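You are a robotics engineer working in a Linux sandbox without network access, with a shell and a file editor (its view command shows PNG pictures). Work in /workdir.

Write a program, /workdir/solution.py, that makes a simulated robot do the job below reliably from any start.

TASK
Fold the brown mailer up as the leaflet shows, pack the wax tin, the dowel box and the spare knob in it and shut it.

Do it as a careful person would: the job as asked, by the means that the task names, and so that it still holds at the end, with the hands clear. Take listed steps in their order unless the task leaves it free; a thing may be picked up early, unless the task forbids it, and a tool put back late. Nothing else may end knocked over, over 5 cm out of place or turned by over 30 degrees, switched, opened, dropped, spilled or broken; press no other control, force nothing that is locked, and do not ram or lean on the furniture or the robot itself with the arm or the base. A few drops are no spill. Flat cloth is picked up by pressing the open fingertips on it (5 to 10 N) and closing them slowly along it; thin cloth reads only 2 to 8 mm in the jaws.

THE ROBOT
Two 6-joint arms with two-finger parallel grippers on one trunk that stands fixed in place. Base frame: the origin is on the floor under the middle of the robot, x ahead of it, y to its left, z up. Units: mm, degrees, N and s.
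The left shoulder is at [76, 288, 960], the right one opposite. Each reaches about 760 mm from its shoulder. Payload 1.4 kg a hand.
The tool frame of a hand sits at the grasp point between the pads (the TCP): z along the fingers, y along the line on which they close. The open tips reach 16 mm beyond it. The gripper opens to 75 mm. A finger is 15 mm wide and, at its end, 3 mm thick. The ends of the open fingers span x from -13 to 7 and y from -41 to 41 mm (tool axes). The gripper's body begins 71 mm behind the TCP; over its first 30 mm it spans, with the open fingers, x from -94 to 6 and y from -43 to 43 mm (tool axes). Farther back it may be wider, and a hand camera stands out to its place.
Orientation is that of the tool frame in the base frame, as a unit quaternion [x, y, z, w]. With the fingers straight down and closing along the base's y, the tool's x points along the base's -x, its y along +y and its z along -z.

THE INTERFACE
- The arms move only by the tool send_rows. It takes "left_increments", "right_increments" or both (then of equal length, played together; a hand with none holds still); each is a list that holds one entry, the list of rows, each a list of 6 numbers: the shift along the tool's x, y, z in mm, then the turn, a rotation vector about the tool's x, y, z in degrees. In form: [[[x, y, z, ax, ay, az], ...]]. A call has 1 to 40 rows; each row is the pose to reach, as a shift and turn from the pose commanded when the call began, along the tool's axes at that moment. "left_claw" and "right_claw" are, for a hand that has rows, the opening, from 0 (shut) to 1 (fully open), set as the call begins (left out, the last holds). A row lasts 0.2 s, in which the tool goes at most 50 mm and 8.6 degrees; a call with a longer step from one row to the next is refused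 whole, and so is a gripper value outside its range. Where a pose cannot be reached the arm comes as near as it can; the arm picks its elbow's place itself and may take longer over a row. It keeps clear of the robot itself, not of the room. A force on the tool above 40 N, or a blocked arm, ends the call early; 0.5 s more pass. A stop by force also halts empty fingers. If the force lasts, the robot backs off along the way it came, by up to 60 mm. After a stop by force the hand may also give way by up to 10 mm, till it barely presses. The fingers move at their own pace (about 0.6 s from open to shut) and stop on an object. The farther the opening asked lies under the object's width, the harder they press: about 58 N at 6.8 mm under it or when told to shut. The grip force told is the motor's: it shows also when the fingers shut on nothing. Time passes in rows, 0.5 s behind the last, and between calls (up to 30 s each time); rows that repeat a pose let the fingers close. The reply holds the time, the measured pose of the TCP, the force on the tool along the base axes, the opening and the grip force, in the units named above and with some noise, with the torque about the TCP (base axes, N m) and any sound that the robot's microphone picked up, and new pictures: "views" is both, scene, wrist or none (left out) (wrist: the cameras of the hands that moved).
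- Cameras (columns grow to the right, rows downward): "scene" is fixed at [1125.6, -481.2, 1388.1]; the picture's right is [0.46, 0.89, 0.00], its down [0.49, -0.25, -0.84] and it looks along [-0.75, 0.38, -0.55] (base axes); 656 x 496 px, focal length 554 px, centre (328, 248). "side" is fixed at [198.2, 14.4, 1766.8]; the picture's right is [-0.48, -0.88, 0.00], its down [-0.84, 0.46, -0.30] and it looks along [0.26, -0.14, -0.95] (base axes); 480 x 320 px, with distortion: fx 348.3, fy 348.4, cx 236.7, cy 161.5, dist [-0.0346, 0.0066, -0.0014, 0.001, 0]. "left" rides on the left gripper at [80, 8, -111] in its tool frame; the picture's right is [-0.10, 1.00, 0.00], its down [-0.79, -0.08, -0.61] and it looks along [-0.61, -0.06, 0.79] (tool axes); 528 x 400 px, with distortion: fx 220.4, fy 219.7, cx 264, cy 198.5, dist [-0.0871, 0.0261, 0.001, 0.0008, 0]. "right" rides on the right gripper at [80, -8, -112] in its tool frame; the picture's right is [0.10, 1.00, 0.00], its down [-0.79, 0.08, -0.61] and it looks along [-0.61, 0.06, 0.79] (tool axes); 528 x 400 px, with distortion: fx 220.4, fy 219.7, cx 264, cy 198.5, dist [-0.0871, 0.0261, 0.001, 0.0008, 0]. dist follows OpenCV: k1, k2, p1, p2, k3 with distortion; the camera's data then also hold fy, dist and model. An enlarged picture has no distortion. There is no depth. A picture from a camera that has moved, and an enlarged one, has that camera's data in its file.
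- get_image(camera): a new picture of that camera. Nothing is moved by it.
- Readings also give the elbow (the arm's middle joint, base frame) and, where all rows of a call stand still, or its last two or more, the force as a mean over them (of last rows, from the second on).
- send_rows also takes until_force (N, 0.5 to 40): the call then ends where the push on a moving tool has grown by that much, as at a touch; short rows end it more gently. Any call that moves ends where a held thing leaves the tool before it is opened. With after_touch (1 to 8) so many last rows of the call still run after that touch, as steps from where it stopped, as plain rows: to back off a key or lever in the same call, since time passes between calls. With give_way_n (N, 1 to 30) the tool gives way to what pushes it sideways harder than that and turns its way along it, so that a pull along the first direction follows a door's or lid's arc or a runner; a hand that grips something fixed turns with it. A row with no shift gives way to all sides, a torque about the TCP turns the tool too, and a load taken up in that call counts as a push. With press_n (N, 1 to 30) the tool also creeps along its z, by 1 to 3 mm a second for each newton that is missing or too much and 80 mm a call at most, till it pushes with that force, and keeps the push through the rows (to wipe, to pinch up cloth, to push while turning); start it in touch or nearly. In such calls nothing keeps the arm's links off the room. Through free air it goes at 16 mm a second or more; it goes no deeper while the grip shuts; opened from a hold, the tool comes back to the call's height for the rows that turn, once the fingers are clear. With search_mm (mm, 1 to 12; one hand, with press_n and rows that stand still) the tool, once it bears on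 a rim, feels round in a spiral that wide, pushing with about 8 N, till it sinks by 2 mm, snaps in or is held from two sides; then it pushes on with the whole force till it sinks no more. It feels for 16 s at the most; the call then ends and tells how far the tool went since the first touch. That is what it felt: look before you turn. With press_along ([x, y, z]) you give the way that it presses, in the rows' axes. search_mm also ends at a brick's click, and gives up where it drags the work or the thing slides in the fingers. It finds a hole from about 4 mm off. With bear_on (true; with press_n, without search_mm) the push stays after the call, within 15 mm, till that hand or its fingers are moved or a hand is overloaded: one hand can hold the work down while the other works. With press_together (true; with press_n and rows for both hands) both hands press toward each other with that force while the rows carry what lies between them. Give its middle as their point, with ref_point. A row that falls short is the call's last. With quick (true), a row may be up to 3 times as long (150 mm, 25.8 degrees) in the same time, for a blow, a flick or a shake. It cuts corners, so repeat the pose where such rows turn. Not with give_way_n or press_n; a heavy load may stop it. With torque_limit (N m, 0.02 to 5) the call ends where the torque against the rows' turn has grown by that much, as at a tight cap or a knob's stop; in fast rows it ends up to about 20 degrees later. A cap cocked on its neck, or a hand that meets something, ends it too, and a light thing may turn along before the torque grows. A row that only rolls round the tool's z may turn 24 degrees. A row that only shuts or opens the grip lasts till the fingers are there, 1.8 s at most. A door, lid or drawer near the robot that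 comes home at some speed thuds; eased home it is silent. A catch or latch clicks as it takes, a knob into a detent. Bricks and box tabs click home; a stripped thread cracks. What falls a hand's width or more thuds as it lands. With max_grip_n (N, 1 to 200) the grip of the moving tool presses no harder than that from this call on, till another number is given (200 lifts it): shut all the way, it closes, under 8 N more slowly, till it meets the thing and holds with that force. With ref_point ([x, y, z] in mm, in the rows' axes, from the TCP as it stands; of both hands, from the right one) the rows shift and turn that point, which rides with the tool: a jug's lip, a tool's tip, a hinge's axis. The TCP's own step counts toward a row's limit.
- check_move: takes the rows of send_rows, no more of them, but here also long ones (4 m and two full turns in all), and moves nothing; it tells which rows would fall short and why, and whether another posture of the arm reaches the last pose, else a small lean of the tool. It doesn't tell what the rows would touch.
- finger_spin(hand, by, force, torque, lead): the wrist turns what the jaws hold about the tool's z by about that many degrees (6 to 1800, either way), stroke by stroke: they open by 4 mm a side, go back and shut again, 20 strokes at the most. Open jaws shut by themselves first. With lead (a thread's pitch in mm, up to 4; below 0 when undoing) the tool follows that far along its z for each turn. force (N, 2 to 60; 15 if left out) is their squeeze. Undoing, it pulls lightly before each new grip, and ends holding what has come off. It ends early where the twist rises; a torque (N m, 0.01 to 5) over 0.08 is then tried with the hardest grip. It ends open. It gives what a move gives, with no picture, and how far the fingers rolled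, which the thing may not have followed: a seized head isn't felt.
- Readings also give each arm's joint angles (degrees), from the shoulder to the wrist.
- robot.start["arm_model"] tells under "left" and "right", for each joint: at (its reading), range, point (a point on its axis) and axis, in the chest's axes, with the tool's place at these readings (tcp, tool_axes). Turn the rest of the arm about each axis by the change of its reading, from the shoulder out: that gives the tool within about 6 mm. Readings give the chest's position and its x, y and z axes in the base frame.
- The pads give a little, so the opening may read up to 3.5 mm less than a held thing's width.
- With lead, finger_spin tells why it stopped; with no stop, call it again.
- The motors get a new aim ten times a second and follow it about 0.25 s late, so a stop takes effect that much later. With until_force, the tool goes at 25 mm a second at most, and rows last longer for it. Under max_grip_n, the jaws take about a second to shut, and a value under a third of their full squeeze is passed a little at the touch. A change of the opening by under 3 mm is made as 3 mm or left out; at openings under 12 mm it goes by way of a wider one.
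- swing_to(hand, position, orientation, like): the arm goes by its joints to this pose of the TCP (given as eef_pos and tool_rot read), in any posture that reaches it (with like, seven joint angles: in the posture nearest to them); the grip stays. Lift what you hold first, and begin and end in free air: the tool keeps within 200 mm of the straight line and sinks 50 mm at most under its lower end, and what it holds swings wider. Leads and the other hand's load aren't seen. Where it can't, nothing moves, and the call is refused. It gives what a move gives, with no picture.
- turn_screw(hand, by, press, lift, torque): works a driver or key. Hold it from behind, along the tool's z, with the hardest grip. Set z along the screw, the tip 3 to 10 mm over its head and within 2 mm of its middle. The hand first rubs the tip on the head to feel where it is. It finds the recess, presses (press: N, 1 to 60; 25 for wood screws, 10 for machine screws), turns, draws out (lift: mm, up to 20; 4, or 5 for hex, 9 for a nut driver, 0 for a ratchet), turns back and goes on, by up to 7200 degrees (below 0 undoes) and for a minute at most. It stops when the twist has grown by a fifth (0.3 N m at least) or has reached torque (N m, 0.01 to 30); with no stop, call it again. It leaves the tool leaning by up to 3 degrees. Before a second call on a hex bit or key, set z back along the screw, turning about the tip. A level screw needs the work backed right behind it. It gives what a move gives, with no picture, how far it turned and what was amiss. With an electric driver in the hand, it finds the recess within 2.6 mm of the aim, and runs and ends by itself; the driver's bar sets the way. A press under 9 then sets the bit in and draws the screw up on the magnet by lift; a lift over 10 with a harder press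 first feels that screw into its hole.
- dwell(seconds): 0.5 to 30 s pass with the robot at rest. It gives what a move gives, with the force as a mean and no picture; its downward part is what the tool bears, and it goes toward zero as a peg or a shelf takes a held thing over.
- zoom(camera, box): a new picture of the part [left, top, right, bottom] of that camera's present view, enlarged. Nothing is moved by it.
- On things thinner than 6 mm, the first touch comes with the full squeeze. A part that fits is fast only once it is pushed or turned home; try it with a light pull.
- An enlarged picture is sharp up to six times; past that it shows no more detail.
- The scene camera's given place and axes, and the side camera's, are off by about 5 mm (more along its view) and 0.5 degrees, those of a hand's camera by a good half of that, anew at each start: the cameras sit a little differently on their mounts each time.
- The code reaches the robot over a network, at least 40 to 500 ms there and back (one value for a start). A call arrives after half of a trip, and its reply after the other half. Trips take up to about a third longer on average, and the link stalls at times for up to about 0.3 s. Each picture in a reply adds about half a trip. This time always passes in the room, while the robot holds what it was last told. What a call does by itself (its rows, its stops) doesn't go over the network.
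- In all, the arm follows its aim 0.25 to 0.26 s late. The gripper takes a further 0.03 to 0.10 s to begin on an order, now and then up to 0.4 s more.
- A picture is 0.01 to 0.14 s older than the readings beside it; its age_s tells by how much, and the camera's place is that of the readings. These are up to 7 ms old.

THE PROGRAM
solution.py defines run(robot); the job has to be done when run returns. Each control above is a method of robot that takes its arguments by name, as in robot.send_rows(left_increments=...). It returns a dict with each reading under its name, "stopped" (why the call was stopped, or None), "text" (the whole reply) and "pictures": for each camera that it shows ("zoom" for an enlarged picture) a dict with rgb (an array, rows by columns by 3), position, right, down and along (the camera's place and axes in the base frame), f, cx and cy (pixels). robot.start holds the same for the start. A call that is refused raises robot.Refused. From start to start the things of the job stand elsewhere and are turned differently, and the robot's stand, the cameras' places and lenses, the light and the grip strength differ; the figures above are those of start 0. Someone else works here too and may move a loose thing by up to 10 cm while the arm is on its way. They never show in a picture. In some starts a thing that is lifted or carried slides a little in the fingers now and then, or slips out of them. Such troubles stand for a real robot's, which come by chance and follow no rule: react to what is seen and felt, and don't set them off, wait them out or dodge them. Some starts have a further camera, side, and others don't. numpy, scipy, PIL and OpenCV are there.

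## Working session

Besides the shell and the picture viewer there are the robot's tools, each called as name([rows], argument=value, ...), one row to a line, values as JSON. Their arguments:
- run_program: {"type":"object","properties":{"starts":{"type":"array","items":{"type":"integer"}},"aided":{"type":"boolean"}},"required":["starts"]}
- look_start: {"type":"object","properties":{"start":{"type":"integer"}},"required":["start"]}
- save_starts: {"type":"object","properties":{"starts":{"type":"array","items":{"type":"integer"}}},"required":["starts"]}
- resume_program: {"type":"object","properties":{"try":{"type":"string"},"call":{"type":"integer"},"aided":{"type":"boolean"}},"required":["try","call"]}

Start 0 reads:
clock: 0.0
left_eef_pos: [326.9, 72.4, 950.3]
left_tool_rot: [0.001, 1.0, 0.0, -0.001]
left_force: [-0.6, 0.1, -0.6]
left_moment: [0.01, 0.0, -0.03]
left_gripper_width: 75.0
left_grip_force: 0.0
left_joint angles: [36.2, 25.4, 0.0, 80.1, 74.5, 89.9, 36.0]
left_elbow: [167.9, 221.2, 1197.9]
right_eef_pos: [229.4, -493.0, 993.2]
right_tool_rot: [0.001, 1.0, -0.006, 0.0]
right_force: [0.2, -0.4, 0.3]
right_moment: [0.05, -0.02, 0.03]
right_gripper_width: 75.0
right_grip_force: 0.0
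right_joint angles: [-41.9, 3.1, 0.0, 98.5, 78.1, 90.5, -41.8]
right_elbow: [85.0, -322.8, 1224.0]
chest position: [-0.0, -0.1, 960.1]
chest axes: [[1.0, 0.0, 0.0], [0.0, 1.0, 0.0], [0.0, 0.0, 1.0]]
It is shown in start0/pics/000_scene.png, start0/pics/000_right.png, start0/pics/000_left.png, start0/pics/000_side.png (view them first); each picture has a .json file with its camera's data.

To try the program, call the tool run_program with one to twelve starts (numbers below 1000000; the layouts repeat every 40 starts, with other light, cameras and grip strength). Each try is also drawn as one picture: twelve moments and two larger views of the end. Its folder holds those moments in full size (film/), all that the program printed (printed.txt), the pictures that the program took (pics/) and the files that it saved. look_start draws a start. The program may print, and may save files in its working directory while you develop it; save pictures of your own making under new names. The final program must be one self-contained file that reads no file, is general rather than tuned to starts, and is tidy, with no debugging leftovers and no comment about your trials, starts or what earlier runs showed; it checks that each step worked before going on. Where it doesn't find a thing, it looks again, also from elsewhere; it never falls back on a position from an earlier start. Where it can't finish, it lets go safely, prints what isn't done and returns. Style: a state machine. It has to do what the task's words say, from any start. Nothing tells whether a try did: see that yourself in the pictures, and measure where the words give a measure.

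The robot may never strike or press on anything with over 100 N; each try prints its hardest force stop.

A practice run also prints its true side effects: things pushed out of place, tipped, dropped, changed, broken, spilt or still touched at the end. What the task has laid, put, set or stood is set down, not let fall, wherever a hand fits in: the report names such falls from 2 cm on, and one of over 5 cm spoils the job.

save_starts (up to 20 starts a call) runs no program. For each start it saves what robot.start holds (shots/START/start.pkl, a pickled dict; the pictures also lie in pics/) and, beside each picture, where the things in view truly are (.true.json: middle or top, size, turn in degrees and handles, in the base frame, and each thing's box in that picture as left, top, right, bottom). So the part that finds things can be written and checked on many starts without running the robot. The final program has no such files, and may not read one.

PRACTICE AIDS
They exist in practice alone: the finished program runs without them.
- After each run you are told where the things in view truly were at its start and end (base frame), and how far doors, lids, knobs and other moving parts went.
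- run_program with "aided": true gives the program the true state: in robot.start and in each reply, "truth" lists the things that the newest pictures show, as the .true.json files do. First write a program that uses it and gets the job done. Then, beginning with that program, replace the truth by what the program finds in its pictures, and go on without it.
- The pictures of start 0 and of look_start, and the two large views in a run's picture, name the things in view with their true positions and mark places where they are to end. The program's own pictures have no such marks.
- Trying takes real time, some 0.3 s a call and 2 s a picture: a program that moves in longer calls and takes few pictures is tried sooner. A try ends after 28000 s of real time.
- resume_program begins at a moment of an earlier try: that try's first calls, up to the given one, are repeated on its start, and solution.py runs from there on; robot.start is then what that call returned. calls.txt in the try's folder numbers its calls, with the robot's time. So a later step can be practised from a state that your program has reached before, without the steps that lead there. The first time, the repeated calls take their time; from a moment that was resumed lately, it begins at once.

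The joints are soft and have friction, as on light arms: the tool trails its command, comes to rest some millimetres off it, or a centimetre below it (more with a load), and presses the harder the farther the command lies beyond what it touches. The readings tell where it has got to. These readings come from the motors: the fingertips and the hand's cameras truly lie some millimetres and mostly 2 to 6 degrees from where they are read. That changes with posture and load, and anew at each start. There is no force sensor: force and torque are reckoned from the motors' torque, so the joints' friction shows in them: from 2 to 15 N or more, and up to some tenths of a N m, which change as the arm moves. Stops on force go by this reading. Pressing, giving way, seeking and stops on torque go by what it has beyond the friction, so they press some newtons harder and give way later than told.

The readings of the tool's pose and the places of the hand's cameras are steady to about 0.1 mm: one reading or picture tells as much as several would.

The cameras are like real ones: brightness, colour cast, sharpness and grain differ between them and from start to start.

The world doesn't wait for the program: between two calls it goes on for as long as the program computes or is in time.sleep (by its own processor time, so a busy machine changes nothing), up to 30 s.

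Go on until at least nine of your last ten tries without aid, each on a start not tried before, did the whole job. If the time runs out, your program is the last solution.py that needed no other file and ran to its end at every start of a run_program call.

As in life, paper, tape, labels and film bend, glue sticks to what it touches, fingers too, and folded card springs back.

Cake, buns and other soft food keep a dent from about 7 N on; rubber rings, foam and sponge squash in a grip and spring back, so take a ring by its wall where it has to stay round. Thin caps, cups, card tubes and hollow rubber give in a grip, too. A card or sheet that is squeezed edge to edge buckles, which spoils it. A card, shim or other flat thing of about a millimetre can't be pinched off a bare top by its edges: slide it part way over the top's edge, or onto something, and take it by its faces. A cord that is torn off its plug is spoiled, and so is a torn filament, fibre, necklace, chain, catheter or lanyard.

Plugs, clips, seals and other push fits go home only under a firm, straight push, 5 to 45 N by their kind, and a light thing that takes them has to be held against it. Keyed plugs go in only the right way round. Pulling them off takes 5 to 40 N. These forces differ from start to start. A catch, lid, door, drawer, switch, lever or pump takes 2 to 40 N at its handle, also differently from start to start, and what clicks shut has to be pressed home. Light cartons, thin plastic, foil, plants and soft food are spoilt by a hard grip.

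```bash
cd /workdir; ls -laR . | head -50; cat start0/pics/*.json; nproc; free -g; python3 --version
```

```text
.:
total 16
drwxr-xr-x  4 agent agent 4096 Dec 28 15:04 .
drwxr-xr-x 22 root  root  4096 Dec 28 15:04 ..
drwxr-xr-x  2 agent agent 4096 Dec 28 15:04 pics
drwxr-xr-x  3 agent agent 4096 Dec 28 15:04 start0

./pics:
total 8
drwxr-xr-x 2 agent agent 4096 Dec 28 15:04 .
drwxr-xr-x 4 agent agent 4096 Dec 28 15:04 ..

./start0:
total 12
drwxr-xr-x 3 agent agent 4096 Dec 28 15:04 .
drwxr-xr-x 4 agent agent 4096 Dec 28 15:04 ..
drwxr-xr-x 2 agent agent 4096 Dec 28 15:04 pics

./start0/pics:
total 1280
drwxr-xr-x 2 agent agent   4096 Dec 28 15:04 .
drwxr-xr-x 3 agent agent   4096 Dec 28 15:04 ..
-rw-r--r-- 1 agent agent    273 Jan  1  1970 000_left.json
-rw-r--r-- 1 agent agent 266806 Jan  1  1970 000_left.png
-rw-r--r-- 1 agent agent    273 Jan  1  1970 000_right.json
-rw-r--r-- 1 agent agent 310767 Jan  1  1970 000_right.png
-rw-r--r-- 1 agent agent    197 Jan  1  1970 000_scene.json
-rw-r--r-- 1 agent agent 464858 Jan  1  1970 000_scene.png
-rw-r--r-- 1 agent agent    273 Jan  1  1970 000_side.json
-rw-r--r-- 1 agent agent 237306 Jan  1  1970 000_side.png
{"position": [246.8, 80.7, 1062.4], "right": [0.0994, 0.9951, -0.0008], "down": [0.7872, -0.0782, 0.6118], "along": [0.6087, -0.0615, -0.791], "f": 220.4, "cx": 264.0, "cy": 198.5, "fy": 219.7, "dist": [-0.0871, 0.0261, 0.001, 0.0008, 0], "model": "radial", "age_s": 0.049}{"position": [148.6, -499.8, 1105.3], "right": [-0.096, 0.9953, -0.0118], "down": [0.7874, 0.0832, 0.6108], "along": [0.6089, 0.0494, -0.7918], "f": 220.4, "cx": 264.0, "cy": 198.5, "fy": 219.7, "dist": [-0.0871, 0.0261, 0.001, 0.0008, 0], "model": "radial", "age_s": 0.03}{"position": [1125.6, -481.2, 1388.1], "right": [0.4551, 0.8904, 0.0], "down":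 [0.4864, -0.2486, -0.8376], "along": [-0.7458, 0.3812, -0.5463], "f": 553.9, "cx": 328.0, "cy": 248.0, "age_s": 0.034}{"position": [198.2, 14.4, 1766.8], "right": [-0.4828, -0.8757, 0.0], "down": [-0.8354, 0.4606, -0.2998], "along": [0.2625, -0.1448, -0.954], "f": 348.3, "cx": 236.7, "cy": 161.5, "fy": 348.4, "dist": [-0.0346, 0.0066, -0.0014, 0.001, 0], "model": "radial", "age_s": 0.028}2
               total        used        free      shared  buff/cache   available
Mem:               3           0           3           0           0           3
Swap:              0           0           0
Python 3.13.15
```

View /workdir/start0/pics/000_scene.png

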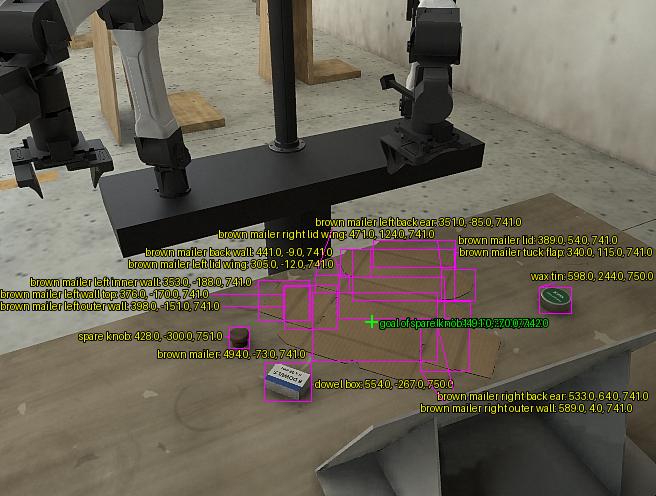

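View /workdir/start0/pics/000_side.png

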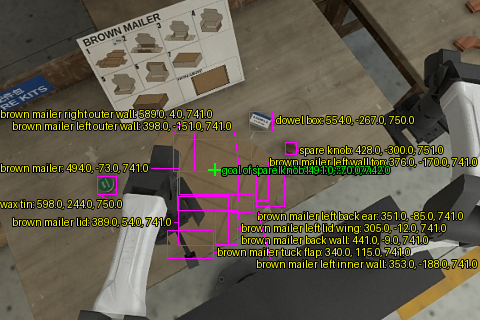

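View /workdir/start0/pics/000_left.png

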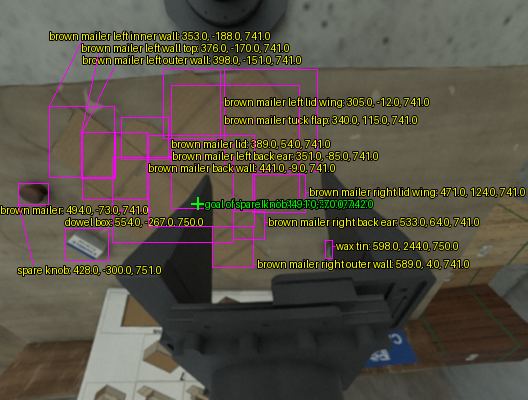

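View /workdir/start0/pics/000_right.png

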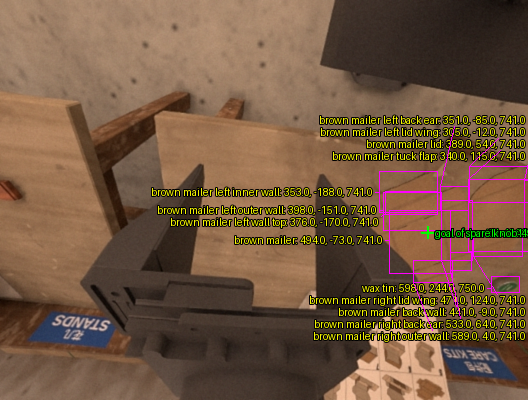

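save_starts(starts=[0,1,2,3,4,5,6,7,8,9,10,11,12,13,14,15,16,17,18,19])

```text
shots/0: start.pkl, pics/000_scene.true.json, pics/000_right.true.json, pics/000_left.true.json, pics/000_side.true.json
shots/1: start.pkl, pics/000_scene.true.json, pics/000_right.true.json, pics/000_left.true.json, pics/000_side.true.json
shots/2: start.pkl, pics/000_scene.true.json, pics/000_right.true.json, pics/000_left.true.json, pics/000_side.true.json
shots/3: start.pkl, pics/000_scene.true.json, pics/000_right.true.json, pics/000_left.true.json, pics/000_side.true.json
shots/4: start.pkl, pics/000_scene.true.json, pics/000_right.true.json, pics/000_left.true.json, pics/000_side.true.json
shots/5: start.pkl, pics/000_scene.true.json, pics/000_right.true.json, pics/000_left.true.json, pics/000_side.true.json
shots/6: start.pkl, pics/000_scene.true.json, pics/000_right.true.json, pics/000_left.true.json, pics/000_side.true.json
shots/7: start.pkl, pics/000_scene.true.json, pics/000_right.true.json, pics/000_left.true.json, pics/000_side.true.json
shots/8: start.pkl, pics/000_scene.true.json, pics/000_right.true.json, pics/000_left.true.json, pics/000_side.true.json
shots/9: start.pkl, pics/000_scene.true.json, pics/000_right.true.json, pics/000_left.true.json, pics/000_side.true.json
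shots/10: start.pkl, pics/000_scene.true.json, pics/000_right.true.json, pics/000_left.true.json, pics/000_side.true.json
shots/11: start.pkl, pics/000_scene.true.json, pics/000_right.true.json, pics/000_left.true.json, pics/000_side.true.json
shots/12: start.pkl, pics/000_scene.true.json, pics/000_right.true.json, pics/000_left.true.json, pics/000_side.true.json
shots/13: start.pkl, pics/000_scene.true.json, pics/000_right.true.json, pics/000_left.true.json, pics/000_side.true.json
shots/14: start.pkl, pics/000_scene.true.json, pics/000_right.true.json, pics/000_left.true.json, pics/000_side.true.json
shots/15: start.pkl, pics/000_scene.true.json, pics/000_right.true.json, pics/000_left.true.json, pics/000_side.true.json
shots/16: start.pkl, pics/000_scene.true.json, pics/000_right.true.json, pics/000_left.true.json, pics/000_side.true.json
shots/17: start.pkl, pics/000_scene.true.json, pics/000_right.true.json, pics/000_left.true.json, pics/000_side.true.json
shots/18: start.pkl, pics/000_scene.true.json, pics/000_right.true.json, pics/000_left.true.json, pics/000_side.true.json
shots/19: start.pkl, pics/000_scene.true.json, pics/000_right.true.json, pics/000_left.true.json, pics/000_side.true.json
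```

```bash
cd /workdir; ls -R . | head -80
```

```text
.:
pics
shots
start0

./pics:

./shots:
0
1
10
11
12
13
14
15
16
17
18
19
2
3
4
5
6
7
8
9

./shots/0:
pics
start.pkl

./shots/0/pics:
000_left.json
000_left.png
000_left.true.json
000_right.json
000_right.png
000_right.true.json
000_scene.json
000_scene.png
000_scene.true.json
000_side.json
000_side.png
000_side.true.json

./shots/1:
pics
start.pkl

./shots/1/pics:
000_left.json
000_left.png
000_left.true.json
000_right.json
000_right.png
000_right.true.json
000_scene.json
000_scene.png
000_scene.true.json
000_side.json
000_side.png
000_side.true.json

./shots/10:
pics
start.pkl

./shots/10/pics:
000_left.json
000_left.png
000_left.true.json
000_right.json
000_right.png
000_right.true.json
000_scene.json
000_scene.png
000_scene.true.json
000_side.json
```

```bash
cd /workdir; cat shots/0/pics/000_scene.true.json; echo; python3 -c "
import pickle
s=pickle.load(open('shots/0/start.pkl','rb'))
for k,v in s.items():
    if k=='pictures':
        for c,p in v.items(): print(c,{a:(b if a!='rgb' else b.shape) for a,b in p.items()})
    else: print(k,':',v)
"; pip list 2>/dev/null
```

```text
{"time_s": 0.0, "things": [{"name": "brown mailer", "centre": [494.0, -73.0, 741.0], "size": [191.0, 112.0, 2.0], "yaw": 39.0, "tilt": 0, "foot_top_z": [740.0, 742.0], "box": [312, 292, 437, 361]}, {"name": "wax tin", "centre": [598.0, 244.0, 750.0], "size": [52.0, 52.0, 20.0], "yaw": -177.0, "tilt": 0, "foot_top_z": [740.0, 760.0], "box": [539, 287, 571, 313]}, {"name": "brown mailer inside", "top": [491.0, -70.0, 742.0], "size": [152.0, 86.0], "yaw": 39.0}, {"name": "dowel box", "centre": [554.0, -267.0, 750.0], "size": [60.0, 38.0, 20.0], "yaw": -143.0, "tilt": 0, "foot_top_z": [740.0, 760.0], "box": [264, 363, 311, 401]}, {"name":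 "spare knob", "centre": [428.0, -300.0, 751.0], "size": [34.0, 34.0, 22.0], "yaw": 103.0, "tilt": 0, "foot_top_z": [740.0, 762.0], "box": [229, 327, 249, 348]}, {"name": "brown mailer tuck flap", "centre": [340.0, 115.0, 741.0], "handles": [[329.0, 128.0, 741.0]], "moves": "turns", "axis": [0.77, 0.63, 0.0], "pivot": [355.0, 97.0, 741.0], "now": -0.0, "shut_open": [90.0, 0.0], "box": [373, 240, 455, 267]}, {"name": "brown mailer lid", "centre": [389.0, 54.0, 741.0], "moves": "turns", "axis": [0.77, 0.63, 0.0], "pivot": [424.0, 12.0, 741.0], "now": -0.0, "shut_open": [90.0, 0.0], "box": [352, 249, 454, 300]}, {"name": "brown mailer left lid wing", "centre": [305.0, -12.0, 741.0], "handles": [[283.0, -14.0, 741.0]], "moves": "turns", "axis": [-0.63, 0.77, 0.0], "pivot": [322.0, -2.0, 741.0], "now": 0.0, "shut_open": [90.0, 0.0], "box": [340, 249, 370, 277]}, {"name": "brown mailer right lid wing", "centre": [471.0, 124.0, 741.0], "handles": [[478.0, 145.0, 741.0]], "moves": "turns", "axis": [0.63, -0.77, 0.0], "pivot": [458.0, 109.0, 741.0], "now": 0.0, "shut_open": [90.0, 0.0], "box": [441, 269, 475, 300]}, {"name": "brown mailer back wall", "centre": [441.0, -9.0, 741.0], "moves": "turns", "axis": [0.77, 0.63, 0.0], "pivot": [458.0, -30.0, 741.0], "now": -0.0, "shut_open": [90.0, 0.0], "box": [339, 277, 444, 318]}, {"name": "brown mailer left back ear", "centre": [351.0, -85.0, 741.0], "handles": [[338.0, -100.0, 741.0]], "moves": "turns", "axis": [-0.63, 0.77, 0.0], "pivot": [368.0, -68.0, 741.0], "now": 0.0, "shut_open": [90.0, 0.0], "box": [315, 275, 349, 292]}, {"name": "brown mailer right back ear", "centre": [533.0, 64.0, 741.0], "handles": [[551.0, 74.0, 741.0]], "moves": "turns", "axis": [0.63, -0.77, 0.0], "pivot": [513.0, 50.0, 741.0], "now": 0.0, "shut_open":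 [90.0, 0.0], "box": [437, 301, 470, 325]}, {"name": "brown mailer left outer wall", "centre": [398.0, -151.0, 741.0], "moves": "turns", "axis": [-0.63, 0.77, 0.0], "pivot": [419.0, -134.0, 741.0], "now": -0.0, "shut_open": [90.0, 0.0], "box": [284, 285, 337, 329]}, {"name": "brown mailer left wall top", "centre": [376.0, -170.0, 741.0], "moves": "turns", "axis": [-0.63, 0.77, 0.0], "pivot": [378.0, -168.0, 741.0], "now": 0.0, "shut_open": [90.0, 0.0], "box": [283, 286, 310, 320]}, {"name": "brown mailer right outer wall", "centre": [589.0, 4.0, 741.0], "moves": "turns", "axis": [0.63, -0.77, 0.0], "pivot": [568.0, -13.0, 741.0], "now": -0.0, "shut_open": [90.0, 0.0], "box": [420, 318, 469, 371]}, {"name": "brown mailer left inner wall", "centre": [353.0, -188.0, 741.0], "handles": [[339.0, -200.0, 741.0]], "moves": "turns", "axis": [-0.63, 0.77, 0.0], "pivot": [374.0, -171.0, 741.0], "now": 0.0, "shut_open": [90.0, 0.0], "box": [258, 280, 309, 320]}]}
stopped : None
text : clock: 0.0
left_eef_pos: [326.9, 72.4, 950.3]
left_tool_rot: [0.001, 1.0, 0.0, -0.001]
left_force: [-0.6, 0.1, -0.6]
left_moment: [0.01, 0.0, -0.03]
left_gripper_width: 75.0
left_grip_force: 0.0
left_joint angles: [36.2, 25.4, 0.0, 80.1, 74.5, 89.9, 36.0]
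left_elbow: [167.9, 221.2, 1197.9]
right_eef_pos: [229.4, -493.0, 993.2]
right_tool_rot: [0.001, 1.0, -0.006, 0.0]
right_force: [0.2, -0.4, 0.3]
right_moment: [0.05, -0.02, 0.03]
right_gripper_width: 75.0
right_grip_force: 0.0
right_joint angles: [-41.9, 3.1, 0.0, 98.5, 78.1, 90.5, -41.8]
right_elbow: [85.0, -322.8, 1224.0]
chest position: [-0.0, -0.1, 960.1]
chest axes: [[1.0, 0.0, 0.0], [0.0, 1.0, 0.0], [0.0, 0.0, 1.0]]
clock : 0.0
left_eef_pos : [326.9, 72.4, 950.3]
left_tool_rot : [0.001, 1.0, 0.0, -0.001]
left_force : [-0.6, 0.1, -0.6]
left_moment : [0.01, 0.0, -0.03]
left_gripper_width : 75.0
left_grip_force : 0.0
left_joint angles : [36.2, 25.4, 0.0, 80.1, 74.5, 89.9, 36.0]
left_elbow : [167.9, 221.2, 1197.9]
right_eef_pos : [229.4, -493.0, 993.2]
right_tool_rot : [0.001, 1.0, -0.006, 0.0]
right_force : [0.2, -0.4, 0.3]
right_moment : [0.05, -0.02, 0.03]
right_gripper_width : 75.0
right_grip_force : 0.0
right_joint angles : [-41.9, 3.1, 0.0, 98.5, 78.1, 90.5, -41.8]
right_elbow : [85.0, -322.8, 1224.0]
chest position : [-0.0, -0.1, 960.1]
chest axes : [[1.0, 0.0, 0.0], [0.0, 1.0, 0.0], [0.0, 0.0, 1.0]]
scene {'position': array([1125.6, -481.2, 1388.1]), 'right': array([0.4551, 0.8904, 0.    ]), 'down': array([ 0.4864, -0.2486, -0.8376]), 'along': array([-0.7458,  0.3812, -0.5463]), 'f': 553.9, 'cx': 328.0, 'cy': 248.0, 'age_s': 0.034, 'rgb': (496, 656, 3)}
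right {'position': array([ 148.6, -499.8, 1105.3]), 'right': array([-0.096 ,  0.9953, -0.0118]), 'down': array([0.7874, 0.0832, 0.6108]), 'along': array([ 0.6089,  0.0494, -0.7918]), 'f': 220.4, 'cx': 264.0, 'cy': 198.5, 'fy': 219.7, 'dist': array([-0.0871,  0.0261,  0.001 ,  0.0008,  0.    ]), 'model': 'radial', 'age_s': 0.03, 'rgb': (400, 528, 3)}
left {'position': array([ 246.8,   80.7, 1062.4]), 'right': array([ 9.940e-02,  9.951e-01, -8.000e-04]), 'down': array([ 0.7872, -0.0782,  0.6118]), 'along': array([ 0.6087, -0.0615, -0.791 ]), 'f': 220.4, 'cx': 264.0, 'cy': 198.5, 'fy': 219.7, 'dist': array([-0.0871,  0.0261,  0.001 ,  0.0008,  0.    ]), 'model': 'radial', 'age_s': 0.049, 'rgb': (400, 528, 3)}
side {'position': array([ 198.2,   14.4, 1766.8]), 'right': array([-0.4828, -0.8757,  0.    ]), 'down': array([-0.8354,  0.4606, -0.2998]), 'along': array([ 0.2625, -0.1448, -0.954 ]), 'f': 348.3, 'cx': 236.7, 'cy': 161.5, 'fy': 348.4, 'dist': array([-0.0346,  0.0066, -0.0014,  0.001 ,  0.    ]), 'model': 'radial', 'age_s': 0.028, 'rgb': (320, 480, 3)}
arm_model : {'left': {'at': [36.19, 25.43, 0.0, 80.14, 74.46, 89.95, 36.04], 'range': [[-148.0, 173.0], [-88.0, 118.0], [0.0, 0.0], [2.0, 175.0], [-88.0, 88.0], [2.0, 178.0], [-118.0, 118.0]], 'point': [[60.0, 300.0, -40.9], [76.1, 288.2, 0.0], [76.1, 288.2, 0.0], [167.6, 221.2, 238.4], [371.1, 72.4, 230.5], [402.9, 49.1, 156.4], [371.0, 72.4, 121.2]], 'axis': [[0.0, 0.0, -1.0], [0.5905, 0.807, 0.0], [0.0, 0.0, 0.0], [0.5905, 0.807, 0.0], [0.5905, 0.807, 0.0], [0.807, -0.5905, -0.0005], [0.001, 0.0005, 1.0]], 'slides': [False, False, False, False, False, False, False], 'tcp': [326.9, 72.4, -9.8], 'tool_axes': [[-1.0, 0.0026, 0.001], [0.0026, 1.0, -0.0005], [-0.001, -0.0005, -1.0]]}, 'right': {'at': [-41.86, 3.05, 0.0, 98.48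, 78.06, 90.52, -41.75], 'range': [[-148.0, 173.0], [-88.0, 118.0], [0.0, 0.0], [2.0, 175.0], [-88.0, 88.0], [2.0, 178.0], [-118.0, 118.0]], 'point': [[60.0, -300.0, -40.9], [74.9, -313.3, 0.0], [74.9, -313.3, 0.0], [85.4, -322.7, 263.6], [273.1, -490.9, 273.4], [302.9, -517.6, 199.7], [273.4, -491.7, 164.1]], 'axis': [[0.0, 0.0, 1.0], [0.6674, 0.7447, 0.0], [0.0, 0.0, 0.0], [0.6674, 0.7447, 0.0], [0.6674, 0.7447, 0.0], [-0.7447, 0.6673, -0.0071], [-0.0008, -0.0115, -0.9999]], 'slides': [False, False, False, False, False, False, False], 'tcp': [229.3, -493.1, 33.2], 'tool_axes': [[-1.0, 0.002, 0.0007], [0.002, 0.9999, -0.0115], [-0.0008, -0.0115, -0.9999]]}}
```

View /workdir/shots/0/pics/000_scene.png

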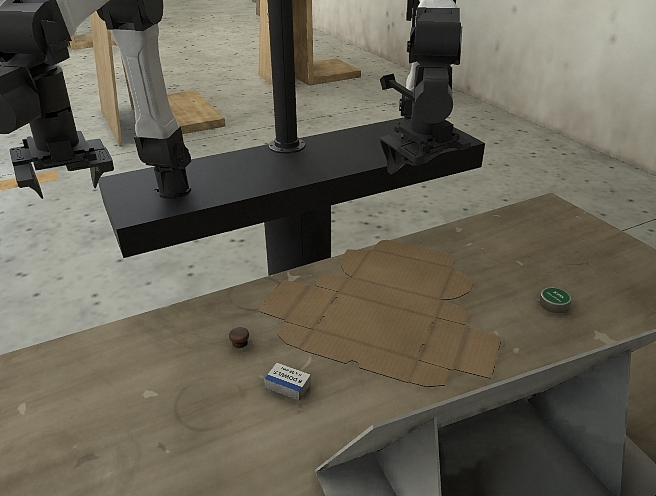

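save_starts(starts=[20,21,22,23,24,25,26,27,28,29,30,31,32,33,34,35,36,37,38,39])

```text
shots/20: start.pkl, pics/000_scene.true.json, pics/000_right.true.json, pics/000_left.true.json, pics/000_side.true.json
shots/21: start.pkl, pics/000_scene.true.json, pics/000_right.true.json, pics/000_left.true.json, pics/000_side.true.json
shots/22: start.pkl, pics/000_scene.true.json, pics/000_right.true.json, pics/000_left.true.json, pics/000_side.true.json
shots/23: start.pkl, pics/000_scene.true.json, pics/000_right.true.json, pics/000_left.true.json, pics/000_side.true.json
shots/24: start.pkl, pics/000_scene.true.json, pics/000_right.true.json, pics/000_left.true.json, pics/000_side.true.json
shots/25: start.pkl, pics/000_scene.true.json, pics/000_right.true.json, pics/000_left.true.json, pics/000_side.true.json
shots/26: start.pkl, pics/000_scene.true.json, pics/000_right.true.json, pics/000_left.true.json, pics/000_side.true.json
shots/27: start.pkl, pics/000_scene.true.json, pics/000_right.true.json, pics/000_left.true.json, pics/000_side.true.json
shots/28: start.pkl, pics/000_scene.true.json, pics/000_right.true.json, pics/000_left.true.json, pics/000_side.true.json
shots/29: start.pkl, pics/000_scene.true.json, pics/000_right.true.json, pics/000_left.true.json, pics/000_side.true.json
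shots/30: start.pkl, pics/000_scene.true.json, pics/000_right.true.json, pics/000_left.true.json, pics/000_side.true.json
shots/31: start.pkl, pics/000_scene.true.json, pics/000_right.true.json, pics/000_left.true.json, pics/000_side.true.json
shots/32: start.pkl, pics/000_scene.true.json, pics/000_right.true.json, pics/000_left.true.json, pics/000_side.true.json
shots/33: start.pkl, pics/000_scene.true.json, pics/000_right.true.json, pics/000_left.true.json, pics/000_side.true.json
shots/34: start.pkl, pics/000_scene.true.json, pics/000_right.true.json, pics/000_left.true.json, pics/000_side.true.json
shots/35: start.pkl, pics/000_scene.true.json, pics/000_right.true.json, pics/000_left.true.json, pics/000_side.true.json
shots/36: start.pkl, pics/000_scene.true.json, pics/000_right.true.json, pics/000_left.true.json, pics/000_side.true.json
shots/37: start.pkl, pics/000_scene.true.json, pics/000_right.true.json, pics/000_left.true.json, pics/000_side.true.json
shots/38: start.pkl, pics/000_scene.true.json, pics/000_right.true.json, pics/000_left.true.json, pics/000_side.true.json
shots/39: start.pkl, pics/000_scene.true.json, pics/000_right.true.json, pics/000_left.true.json, pics/000_side.true.json
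```

```bash
cd /workdir; mkdir -p dev; cat > dev/survey.py <<'E'
import json,glob,pickle,numpy as np,cv2
for s in range(40):
    th={}
    for f in glob.glob(f'shots/{s}/pics/*.true.json'):
        for t in json.load(open(f))['things']: th[t['name']]=t
    st=pickle.load(open(f'shots/{s}/start.pkl','rb'))
    m=th.get('brown mailer')
    print(s,m['centre'],m['size'],m['yaw'],'lid',th.get('brown mailer lid',{}).get('centre'),[ (n,th[n]['centre'],th[n]['size']) for n in th if not n.startswith('brown')], list(st['pictures'].keys())[3:], st['pictures']['scene']['position'],st['chest position'])
for k in range(0,40,8):
    ims=[cv2.imread(f'shots/{s}/pics/000_scene.png') for s in range(k,k+8)]
    ims=[cv2.resize(i,(492,372),interpolation=cv2.INTER_AREA) for i in ims]
    cv2.imwrite(f'dev/m{k}.png',np.vstack([np.hstack(ims[:4]),np.hstack(ims[4:])]))
E
python3 dev/survey.py; python3 -c "
import importlib
for m in ['numpy','scipy','cv2','PIL','matplotlib','mujoco','torch','sklearn','numba','skimage']:
    try: print(m, importlib.import_module(m).__version__)
    except Exception as e: print(m,'no')
"; which gcc g++ cc
```

```text
0 [494.0, -73.0, 741.0] [191.0, 112.0, 2.0] 39.0 lid [389.0, 54.0, 741.0] [('wax tin', [598.0, 244.0, 750.0], [52.0, 52.0, 20.0]), ('dowel box', [554.0, -267.0, 750.0], [60.0, 38.0, 20.0]), ('spare knob', [428.0, -300.0, 751.0], [34.0, 34.0, 22.0])] ['side'] [1125.6 -481.2 1388.1] [-0.0, -0.1, 960.1]
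1 [357.0, 21.0, 741.0] [191.0, 112.0, 2.0] -74.0 lid None [('wax tin', [319.0, 395.0, 750.0], [52.0, 52.0, 20.0]), ('dowel box', [384.0, -274.0, 750.0], [60.0, 38.0, 20.0]), ('spare knob', [288.0, -211.0, 751.0], [34.0, 34.0, 22.0])] ['side'] [ 247.8  845.4 1395.5] [0.1, -0.2, 959.9]
2 [393.0, 124.0, 741.0] [191.0, 112.0, 2.0] -75.0 lid None [('wax tin', [547.0, 392.0, 750.0], [52.0, 52.0, 20.0]), ('dowel box', [333.0, -199.0, 750.0], [60.0, 38.0, 20.0]), ('spare knob', [459.0, -155.0, 751.0], [34.0, 34.0, 22.0])] ['side'] [ -31.3  621.5 1363.6] [-0.1, 0.0, 960.1]
3 [489.0, -19.0, 741.0] [191.0, 112.0, 2.0] -82.0 lid None [('wax tin', [566.0, 342.0, 750.0], [52.0, 52.0, 20.0]), ('dowel box', [570.0, -324.0, 750.0], [60.0, 38.0, 20.0]), ('spare knob', [504.0, -441.0, 751.0], [34.0, 34.0, 22.0])] ['side'] [  11.9 1273.1 1799.9] [-0.1, -0.0, 959.8]
4 [392.0, 44.0, 741.0] [191.0, 112.0, 2.0] 125.0 lid [257.0, -51.0, 741.0] [('wax tin', [360.0, 245.0, 750.0], [52.0, 52.0, 20.0]), ('dowel box', [417.0, -445.0, 750.0], [60.0, 38.0, 20.0]), ('spare knob', [466.0, -310.0, 751.0], [34.0, 34.0, 22.0])] ['side'] [ 934.9 -644.3 1454. ] [0.2, -0.0, 959.9]
5 [371.0, -173.0, 741.0] [191.0, 112.0, 2.0] 63.0 lid [224.0, -99.0, 741.0] [('wax tin', [505.0, 35.0, 750.0], [52.0, 52.0, 20.0]), ('dowel box', [341.0, -465.0, 750.0], [60.0, 38.0, 20.0]), ('spare knob', [234.0, -462.0, 751.0], [34.0, 34.0, 22.0])] ['side'] [ -17.4 -825.6 1401.3] [-0.2, 0.1, 960.0]
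6 [416.0, -89.0, 741.0] [191.0, 112.0, 2.0] -109.0 lid None [('wax tin', [675.0, 125.0, 750.0], [52.0, 52.0, 20.0]), ('dowel box', [615.0, -239.0, 752.0], [60.0, 38.0, 20.0]), ('spare knob', [455.0, -347.0, 751.0], [34.0, 34.0, 22.0])] ['side'] [ 378.6  493.6 1500.7] [-0.0, -0.0, 960.1]
7 [393.0, 86.0, 741.0] [191.0, 112.0, 2.0] -160.0 lid [450.0, -69.0, 741.0] [('wax tin', [467.0, 322.0, 750.0], [52.0, 52.0, 20.0]), ('dowel box', [355.0, -351.0, 750.0], [60.0, 38.0, 20.0]), ('spare knob', [249.0, -172.0, 751.0], [34.0, 34.0, 22.0])] ['side'] [ 948.9 -303.5 1479.4] [0.2, -0.1, 960.2]
8 [470.0, 67.0, 741.0] [191.0, 112.0, 2.0] -133.0 lid None [('wax tin', [408.0, 416.0, 750.0], [52.0, 52.0, 20.0]), ('dowel box', [474.0, -264.0, 750.0], [60.0, 38.0, 20.0]), ('spare knob', [385.0, -148.0, 751.0], [34.0, 34.0, 22.0])] ['side'] [ 372.6  877.5 1361.1] [-0.2, -0.0, 960.0]
9 [321.0, 111.0, 741.0] [191.0, 112.0, 2.0] -61.0 lid [466.0, 190.0, 741.0] [('wax tin', [451.0, 451.0, 750.0], [52.0, 52.0, 20.0]), ('dowel box', [268.0, -310.0, 750.0], [60.0, 38.0, 20.0]), ('spare knob', [451.0, -114.0, 751.0], [34.0, 34.0, 22.0])] ['side'] [ 352.8  828.1 1465. ] [-0.0, -0.1, 960.0]
10 [408.0, -151.0, 741.0] [191.0, 112.0, 2.0] -10.0 lid [438.0, 11.0, 741.0] [('wax tin', [356.0, 232.0, 750.0], [52.0, 52.0, 20.0]), ('dowel box', [361.0, -320.0, 750.0], [60.0, 38.0, 20.0]), ('spare knob', [366.0, -419.0, 751.0], [34.0, 34.0, 22.0])] ['side'] [1053.3  -11.4 1502.4] [0.2, 0.2, 960.0]
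11 [356.0, 104.0, 741.0] [191.0, 112.0, 2.0] -178.0 lid [362.0, -60.0, 741.0] [('wax tin', [337.0, 273.0, 750.0], [52.0, 52.0, 20.0]), ('dowel box', [577.0, -330.0, 750.0], [60.0, 38.0, 20.0]), ('spare knob', [388.0, -227.0, 751.0], [34.0, 34.0, 22.0])] ['side'] [ 106.4  590.8 1458.5] [0.1, -0.1, 960.0]
12 [348.0, 43.0, 741.0] [191.0, 112.0, 2.0] -105.0 lid None [('wax tin', [556.0, 275.0, 750.0], [52.0, 52.0, 20.0]), ('dowel box', [403.0, -241.0, 750.0], [60.0, 38.0, 20.0]), ('spare knob', [514.0, -343.0, 751.0], [34.0, 34.0, 22.0])] ['side'] [1018.1 -124.3 1516.6] [0.0, -0.1, 960.0]
13 [432.0, 146.0, 741.0] [191.0, 112.0, 2.0] 67.0 lid [281.0, 212.0, 741.0] [('wax tin', [331.0, 456.0, 750.0], [52.0, 52.0, 20.0]), ('dowel box', [550.0, -334.0, 750.0], [60.0, 38.0, 20.0]), ('spare knob', [385.0, -255.0, 751.0], [34.0, 34.0, 22.0])] ['side'] [ 961.5  539.7 1612. ] [0.1, -0.1, 960.1]
14 [508.0, -60.0, 741.0] [191.0, 112.0, 2.0] 37.0 lid [409.0, 72.0, 741.0] [('wax tin', [343.0, 271.0, 750.0], [52.0, 52.0, 20.0]), ('dowel box', [460.0, -371.0, 750.0], [60.0, 38.0, 20.0]), ('spare knob', [610.0, -313.0, 751.0], [34.0, 34.0, 22.0])] ['side'] [ 365.   731.2 1396.7] [0.1, 0.0, 960.2]
15 [337.0, -3.0, 741.0] [191.0, 112.0, 2.0] -111.0 lid None [('wax tin', [430.0, 289.0, 750.0], [52.0, 52.0, 20.0]), ('dowel box', [245.0, -356.0, 750.0], [60.0, 38.0, 20.0]), ('spare knob', [331.0, -496.0, 751.0], [34.0, 34.0, 22.0])] ['side'] [  22.6  762.3 1813.9] [-0.0, -0.1, 960.1]
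16 [372.0, 66.0, 741.0] [191.0, 112.0, 2.0] 132.0 lid [249.0, -44.0, 741.0] [('wax tin', [483.0, 309.0, 750.0], [52.0, 52.0, 20.0]), ('dowel box', [284.0, -293.0, 750.0], [60.0, 38.0, 20.0]), ('spare knob', [375.0, -172.0, 751.0], [34.0, 34.0, 22.0])] ['side'] [ 286.3 -653.8 1424.4] [0.0, -0.1, 960.1]
17 [332.0, -41.0, 741.0] [191.0, 112.0, 2.0] -94.0 lid [497.0, -52.0, 741.0] [('wax tin', [504.0, 306.0, 750.0], [52.0, 52.0, 20.0]), ('dowel box', [365.0, -312.0, 750.0], [60.0, 38.0, 20.0]), ('spare knob', [690.0, -139.0, 751.0], [34.0, 34.0, 22.0])] ['side'] [ -77.6  823.  1651.8] [0.1, 0.0, 960.0]
18 [442.0, -89.0, 741.0] [191.0, 112.0, 2.0] 77.0 lid [282.0, -52.0, 741.0] [('wax tin', [588.0, 287.0, 750.0], [52.0, 52.0, 20.0]), ('dowel box', [569.0, -294.0, 750.0], [60.0, 38.0, 20.0]), ('spare knob', [307.0, -247.0, 751.0], [34.0, 34.0, 22.0])] ['side'] [ 934.5 -115.9 1583.8] [-0.1, 0.0, 959.8]
19 [269.0, -190.0, 741.0] [191.0, 112.0, 2.0] -66.0 lid None [('wax tin', [417.0, 133.0, 750.0], [52.0, 52.0, 20.0]), ('dowel box', [522.0, -429.0, 750.0], [60.0, 38.0, 20.0]), ('spare knob', [453.0, -319.0, 751.0], [34.0, 34.0, 22.0])] ['side'] [ 270.4  625.  1391.3] [-0.0, 0.0, 959.9]
20 [374.0, 14.0, 741.0] [191.0, 112.0, 2.0] -81.0 lid None [('wax tin', [527.0, 380.0, 750.0], [52.0, 52.0, 20.0]), ('dowel box', [539.0, -200.0, 750.0], [60.0, 38.0, 20.0]), ('spare knob', [620.0, -213.0, 751.0], [34.0, 34.0, 22.0])] ['side'] [ 280.5  647.4 1574.3] [-0.0, 0.1, 960.2]
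21 [447.0, -91.0, 741.0] [191.0, 112.0, 2.0] -145.0 lid [542.0, -226.0, 741.0] [('wax tin', [469.0, 294.0, 750.0], [52.0, 52.0, 20.0]), ('dowel box', [551.0, -460.0, 750.0], [60.0, 38.0, 20.0]), ('spare knob', [309.0, -338.0, 751.0], [34.0, 34.0, 22.0])] ['side'] [  -14.  -1102.9  1533.7] [0.1, 0.0, 960.0]
22 [360.0, -5.0, 741.0] [191.0, 112.0, 2.0] -88.0 lid None [('wax tin', [550.0, 217.0, 750.0], [52.0, 52.0, 20.0]), ('dowel box', [420.0, -356.0, 750.0], [60.0, 38.0, 20.0]), ('spare knob', [497.0, -207.0, 751.0], [34.0, 34.0, 22.0])] ['side'] [-444.5 -628.4 2270.7] [-0.0, 0.1, 959.9]
23 [447.0, -82.0, 741.0] [191.0, 112.0, 2.0] 59.0 lid [306.0, 3.0, 741.0] [('wax tin', [488.0, 291.0, 750.0], [52.0, 52.0, 20.0]), ('dowel box', [389.0, -345.0, 750.0], [60.0, 38.0, 20.0]), ('spare knob', [542.0, -258.0, 751.0], [34.0, 34.0, 22.0])] ['side'] [ 337.6 -646.6 1508.4] [0.1, 0.2, 959.9]
24 [437.0, -56.0, 741.0] [191.0, 112.0, 2.0] -116.0 lid None [('wax tin', [580.0, 270.0, 750.0], [52.0, 52.0, 20.0]), ('dowel box', [523.0, -357.0, 750.0], [60.0, 38.0, 20.0]), ('spare knob', [595.0, -367.0, 751.0], [34.0, 34.0, 22.0])] ['side'] [ 331.4  487.  1623.3] [0.0, -0.0, 960.0]
25 [381.0, -49.0, 741.0] [191.0, 112.0, 2.0] -9.0 lid [407.0, 114.0, 741.0] [('wax tin', [440.0, 330.0, 750.0], [52.0, 52.0, 20.0]), ('dowel box', [521.0, -449.0, 750.0], [60.0, 38.0, 20.0]), ('spare knob', [583.0, -252.0, 751.0], [34.0, 34.0, 22.0])] ['side'] [ 182.2  547.8 1548.9] [0.1, -0.1, 960.0]
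26 [456.0, 148.0, 741.0] [191.0, 112.0, 2.0] -171.0 lid [482.0, -15.0, 741.0] [('wax tin', [432.0, 391.0, 750.0], [52.0, 52.0, 20.0]), ('dowel box', [423.0, -299.0, 750.0], [60.0, 38.0, 20.0]), ('spare knob', [272.0, -39.0, 751.0], [34.0, 34.0, 22.0])] ['side'] [ 930.8 -110.1 1547.6] [0.1, 0.0, 959.8]
27 [268.0, -76.0, 741.0] [191.0, 112.0, 2.0] -114.0 lid None [('wax tin', [256.0, 288.0, 750.0], [52.0, 52.0, 20.0]), ('dowel box', [382.0, -449.0, 750.0], [60.0, 38.0, 20.0]), ('spare knob', [493.0, -315.0, 751.0], [34.0, 34.0, 22.0])] ['side'] [ 855.3 -107.5 1651.6] [-0.0, 0.1, 960.1]
28 [345.0, 179.0, 741.0] [191.0, 112.0, 2.0] 169.0 lid None [('wax tin', [463.0, 374.0, 750.0], [52.0, 52.0, 20.0]), ('dowel box', [436.0, -363.0, 750.0], [60.0, 38.0, 20.0]), ('spare knob', [352.0, -144.0, 751.0], [34.0, 34.0, 22.0])] ['side'] [ 219.1  770.9 1370.6] [0.2, -0.0, 959.9]
29 [484.0, -28.0, 741.0] [191.0, 112.0, 2.0] 134.0 lid [365.0, -142.0, 741.0] [('wax tin', [430.0, 352.0, 750.0], [52.0, 52.0, 20.0]), ('dowel box', [512.0, -270.0, 750.0], [60.0, 38.0, 20.0]), ('spare knob', [684.0, -214.0, 751.0], [34.0, 34.0, 22.0])] ['side'] [ 240.7  723.1 1426.7] [-0.1, -0.1, 959.9]
30 [456.0, 119.0, 741.0] [191.0, 112.0, 2.0] -145.0 lid None [('wax tin', [549.0, 402.0, 750.0], [52.0, 52.0, 20.0]), ('dowel box', [673.0, -289.0, 750.0], [60.0, 38.0, 20.0]), ('spare knob', [479.0, -194.0, 751.0], [34.0, 34.0, 22.0])] ['side'] [ 355.1 -824.6 1917.1] [0.0, 0.1, 960.0]
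31 [347.0, -88.0, 741.0] [191.0, 112.0, 2.0] 117.0 lid None [('wax tin', [340.0, 275.0, 750.0], [52.0, 52.0, 20.0]), ('dowel box', [328.0, -488.0, 750.0], [60.0, 38.0, 20.0]), ('spare knob', [541.0, -189.0, 751.0], [34.0, 34.0, 22.0])] ['side'] [1120.9  510.3 1708.8] [0.1, 0.1, 959.9]
32 [271.0, -126.0, 741.0] [191.0, 112.0, 2.0] -53.0 lid [402.0, -26.0, 741.0] [('wax tin', [256.0, 196.0, 750.0], [52.0, 52.0, 20.0]), ('dowel box', [469.0, -295.0, 750.0], [60.0, 38.0, 20.0]), ('spare knob', [460.0, -470.0, 751.0], [34.0, 34.0, 22.0])] ['side'] [ 791.5 -331.7 1655.2] [0.1, 0.0, 960.0]
33 [393.0, 123.0, 741.0] [191.0, 112.0, 2.0] -100.0 lid None [('wax tin', [510.0, 503.0, 750.0], [52.0, 52.0, 20.0]), ('dowel box', [420.0, -148.0, 750.0], [60.0, 38.0, 20.0]), ('spare knob', [419.0, -314.0, 751.0], [34.0, 34.0, 22.0])] ['side'] [ 282.6  836.5 1488.2] [-0.1, 0.2, 960.1]
34 [475.0, 162.0, 741.0] [191.0, 112.0, 2.0] 147.0 lid [386.0, 23.0, 741.0] [('wax tin', [408.0, 400.0, 750.0], [52.0, 52.0, 20.0]), ('dowel box', [334.0, -163.0, 750.0], [60.0, 38.0, 20.0]), ('spare knob', [563.0, -109.0, 751.0], [34.0, 34.0, 22.0])] ['side'] [ 310.8 -535.4 1433.8] [-0.0, 0.1, 960.1]
35 [454.0, -87.0, 741.0] [191.0, 112.0, 2.0] -55.0 lid None [('wax tin', [466.0, 198.0, 750.0], [52.0, 52.0, 20.0]), ('dowel box', [640.0, -363.0, 750.0], [60.0, 38.0, 20.0]), ('spare knob', [418.0, -357.0, 751.0], [34.0, 34.0, 22.0])] ['side'] [ 329.8  646.3 1349.8] [-0.0, -0.1, 959.9]
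36 [274.0, -25.0, 741.0] [191.0, 112.0, 2.0] -109.0 lid None [('wax tin', [357.0, 249.0, 750.0], [52.0, 52.0, 20.0]), ('dowel box', [391.0, -312.0, 750.0], [60.0, 38.0, 20.0]), ('spare knob', [511.0, -321.0, 751.0], [34.0, 34.0, 22.0])] ['side'] [ 170.7 1003.9 1534. ] [-0.0, -0.1, 959.9]
37 [416.0, 32.0, 741.0] [191.0, 112.0, 2.0] -98.0 lid None [('wax tin', [539.0, 258.0, 750.0], [52.0, 52.0, 20.0]), ('dowel box', [430.0, -266.0, 750.0], [60.0, 38.0, 20.0]), ('spare knob', [569.0, -351.0, 751.0], [34.0, 34.0, 22.0])] ['side'] [ 291.9  896.3 1629.7] [0.1, 0.1, 960.1]
38 [459.0, 44.0, 741.0] [191.0, 112.0, 2.0] 135.0 lid [343.0, -74.0, 741.0] [('wax tin', [546.0, 359.0, 750.0], [52.0, 52.0, 20.0]), ('dowel box', [379.0, -258.0, 750.0], [60.0, 38.0, 20.0]), ('spare knob', [506.0, -199.0, 751.0], [34.0, 34.0, 22.0])] ['side'] [ 202.2 -825.1 1690.6] [-0.2, -0.1, 959.9]
39 [430.0, 9.0, 741.0] [191.0, 112.0, 2.0] -14.0 lid [471.0, 169.0, 741.0] [('wax tin', [293.0, 393.0, 750.0], [52.0, 52.0, 20.0]), ('dowel box', [357.0, -203.0, 750.0], [60.0, 38.0, 20.0]), ('spare knob', [607.0, -163.0, 751.0], [34.0, 34.0, 22.0])] ['side'] [ 914.8  118.2 1645.8] [0.0, 0.1, 959.9]
numpy 2.3.5
scipy 1.16.1
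cv2 4.12.0
PIL 12.3.0
matplotlib no
mujoco 3.10.0
torch no
sklearn no
numba no
skimage nowhich: no gcc in (/usr/local/sbin:/usr/local/bin:/usr/sbin:/usr/bin:/sbin:/bin)
which: no g++ in (/usr/local/sbin:/usr/local/bin:/usr/sbin:/usr/bin:/sbin:/bin)
which: no cc in (/usr/local/sbin:/usr/local/bin:/usr/sbin:/usr/bin:/sbin:/bin)
```

View /workdir/dev/m0.png

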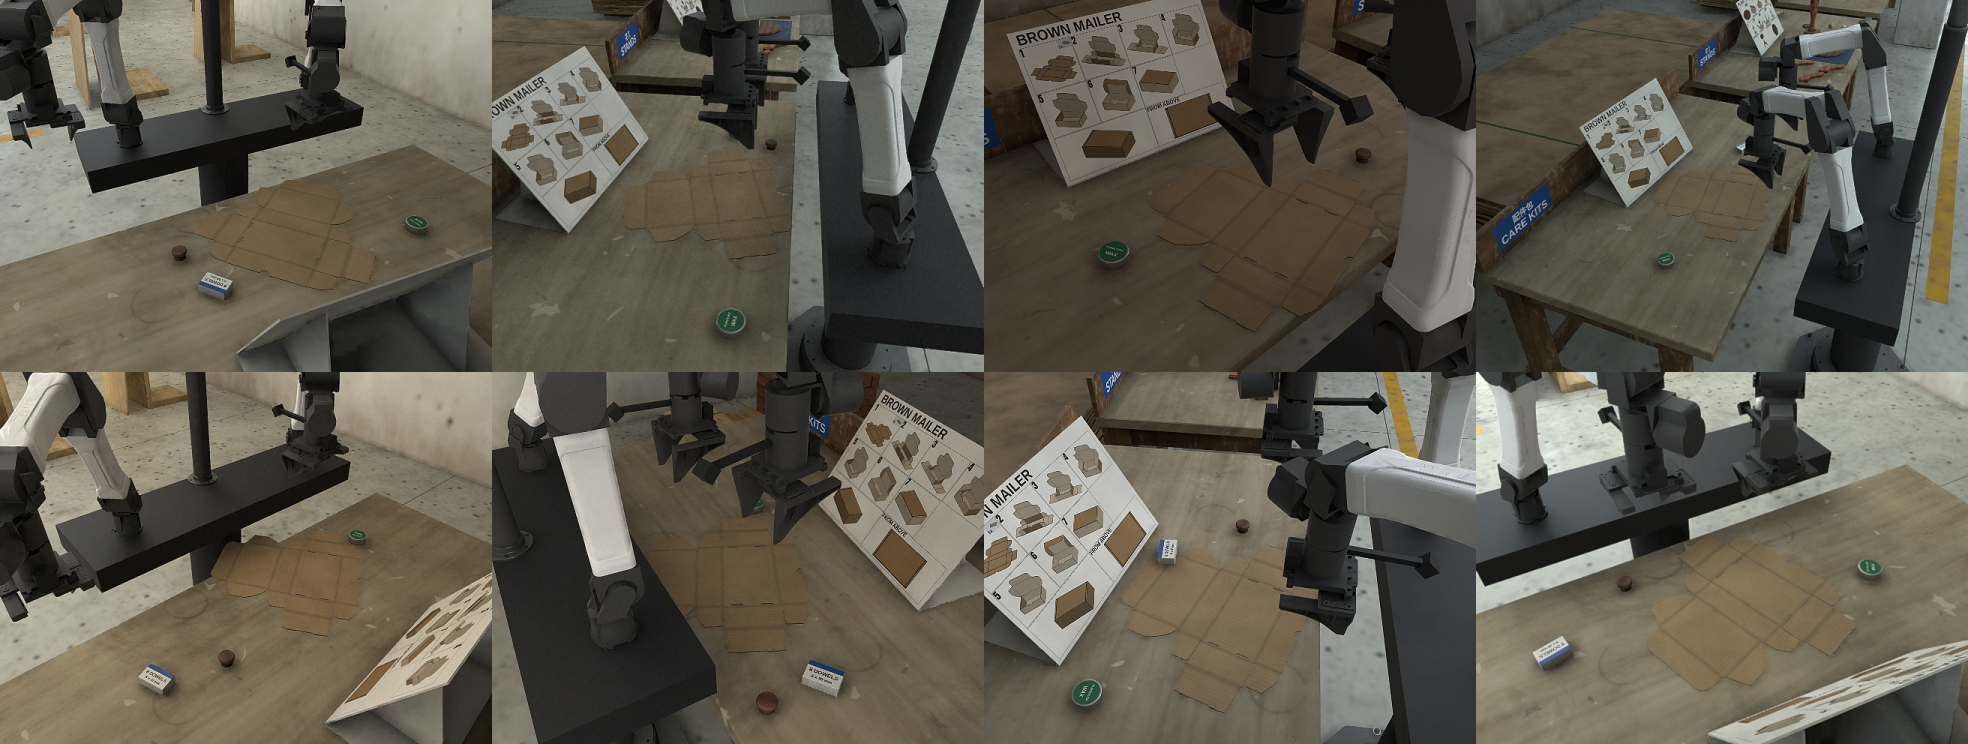

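```bash
cd /workdir; cat > solution.py <<'E'
import numpy as np, cv2
def run(robot):
    print([m for m in dir(robot) if not m.startswith('_')])
    for i,b in enumerate([[30,0,350,250],[40,30,200,130],[150,0,310,100],[60,90,220,190],[170,70,330,190],[210,210,560,450],[280,300,460,450],[210,210,400,340],[380,210,560,400]]):
        r=robot.zoom(camera='scene',box=b)
        p=r['pictures']['zoom']
        print({k:(v if k!='rgb' else v.shape) for k,v in p.items()})
    print(r['text'])
    print(r.keys())
    print(r.get('truth'))
E
```

```text
(no output)
```

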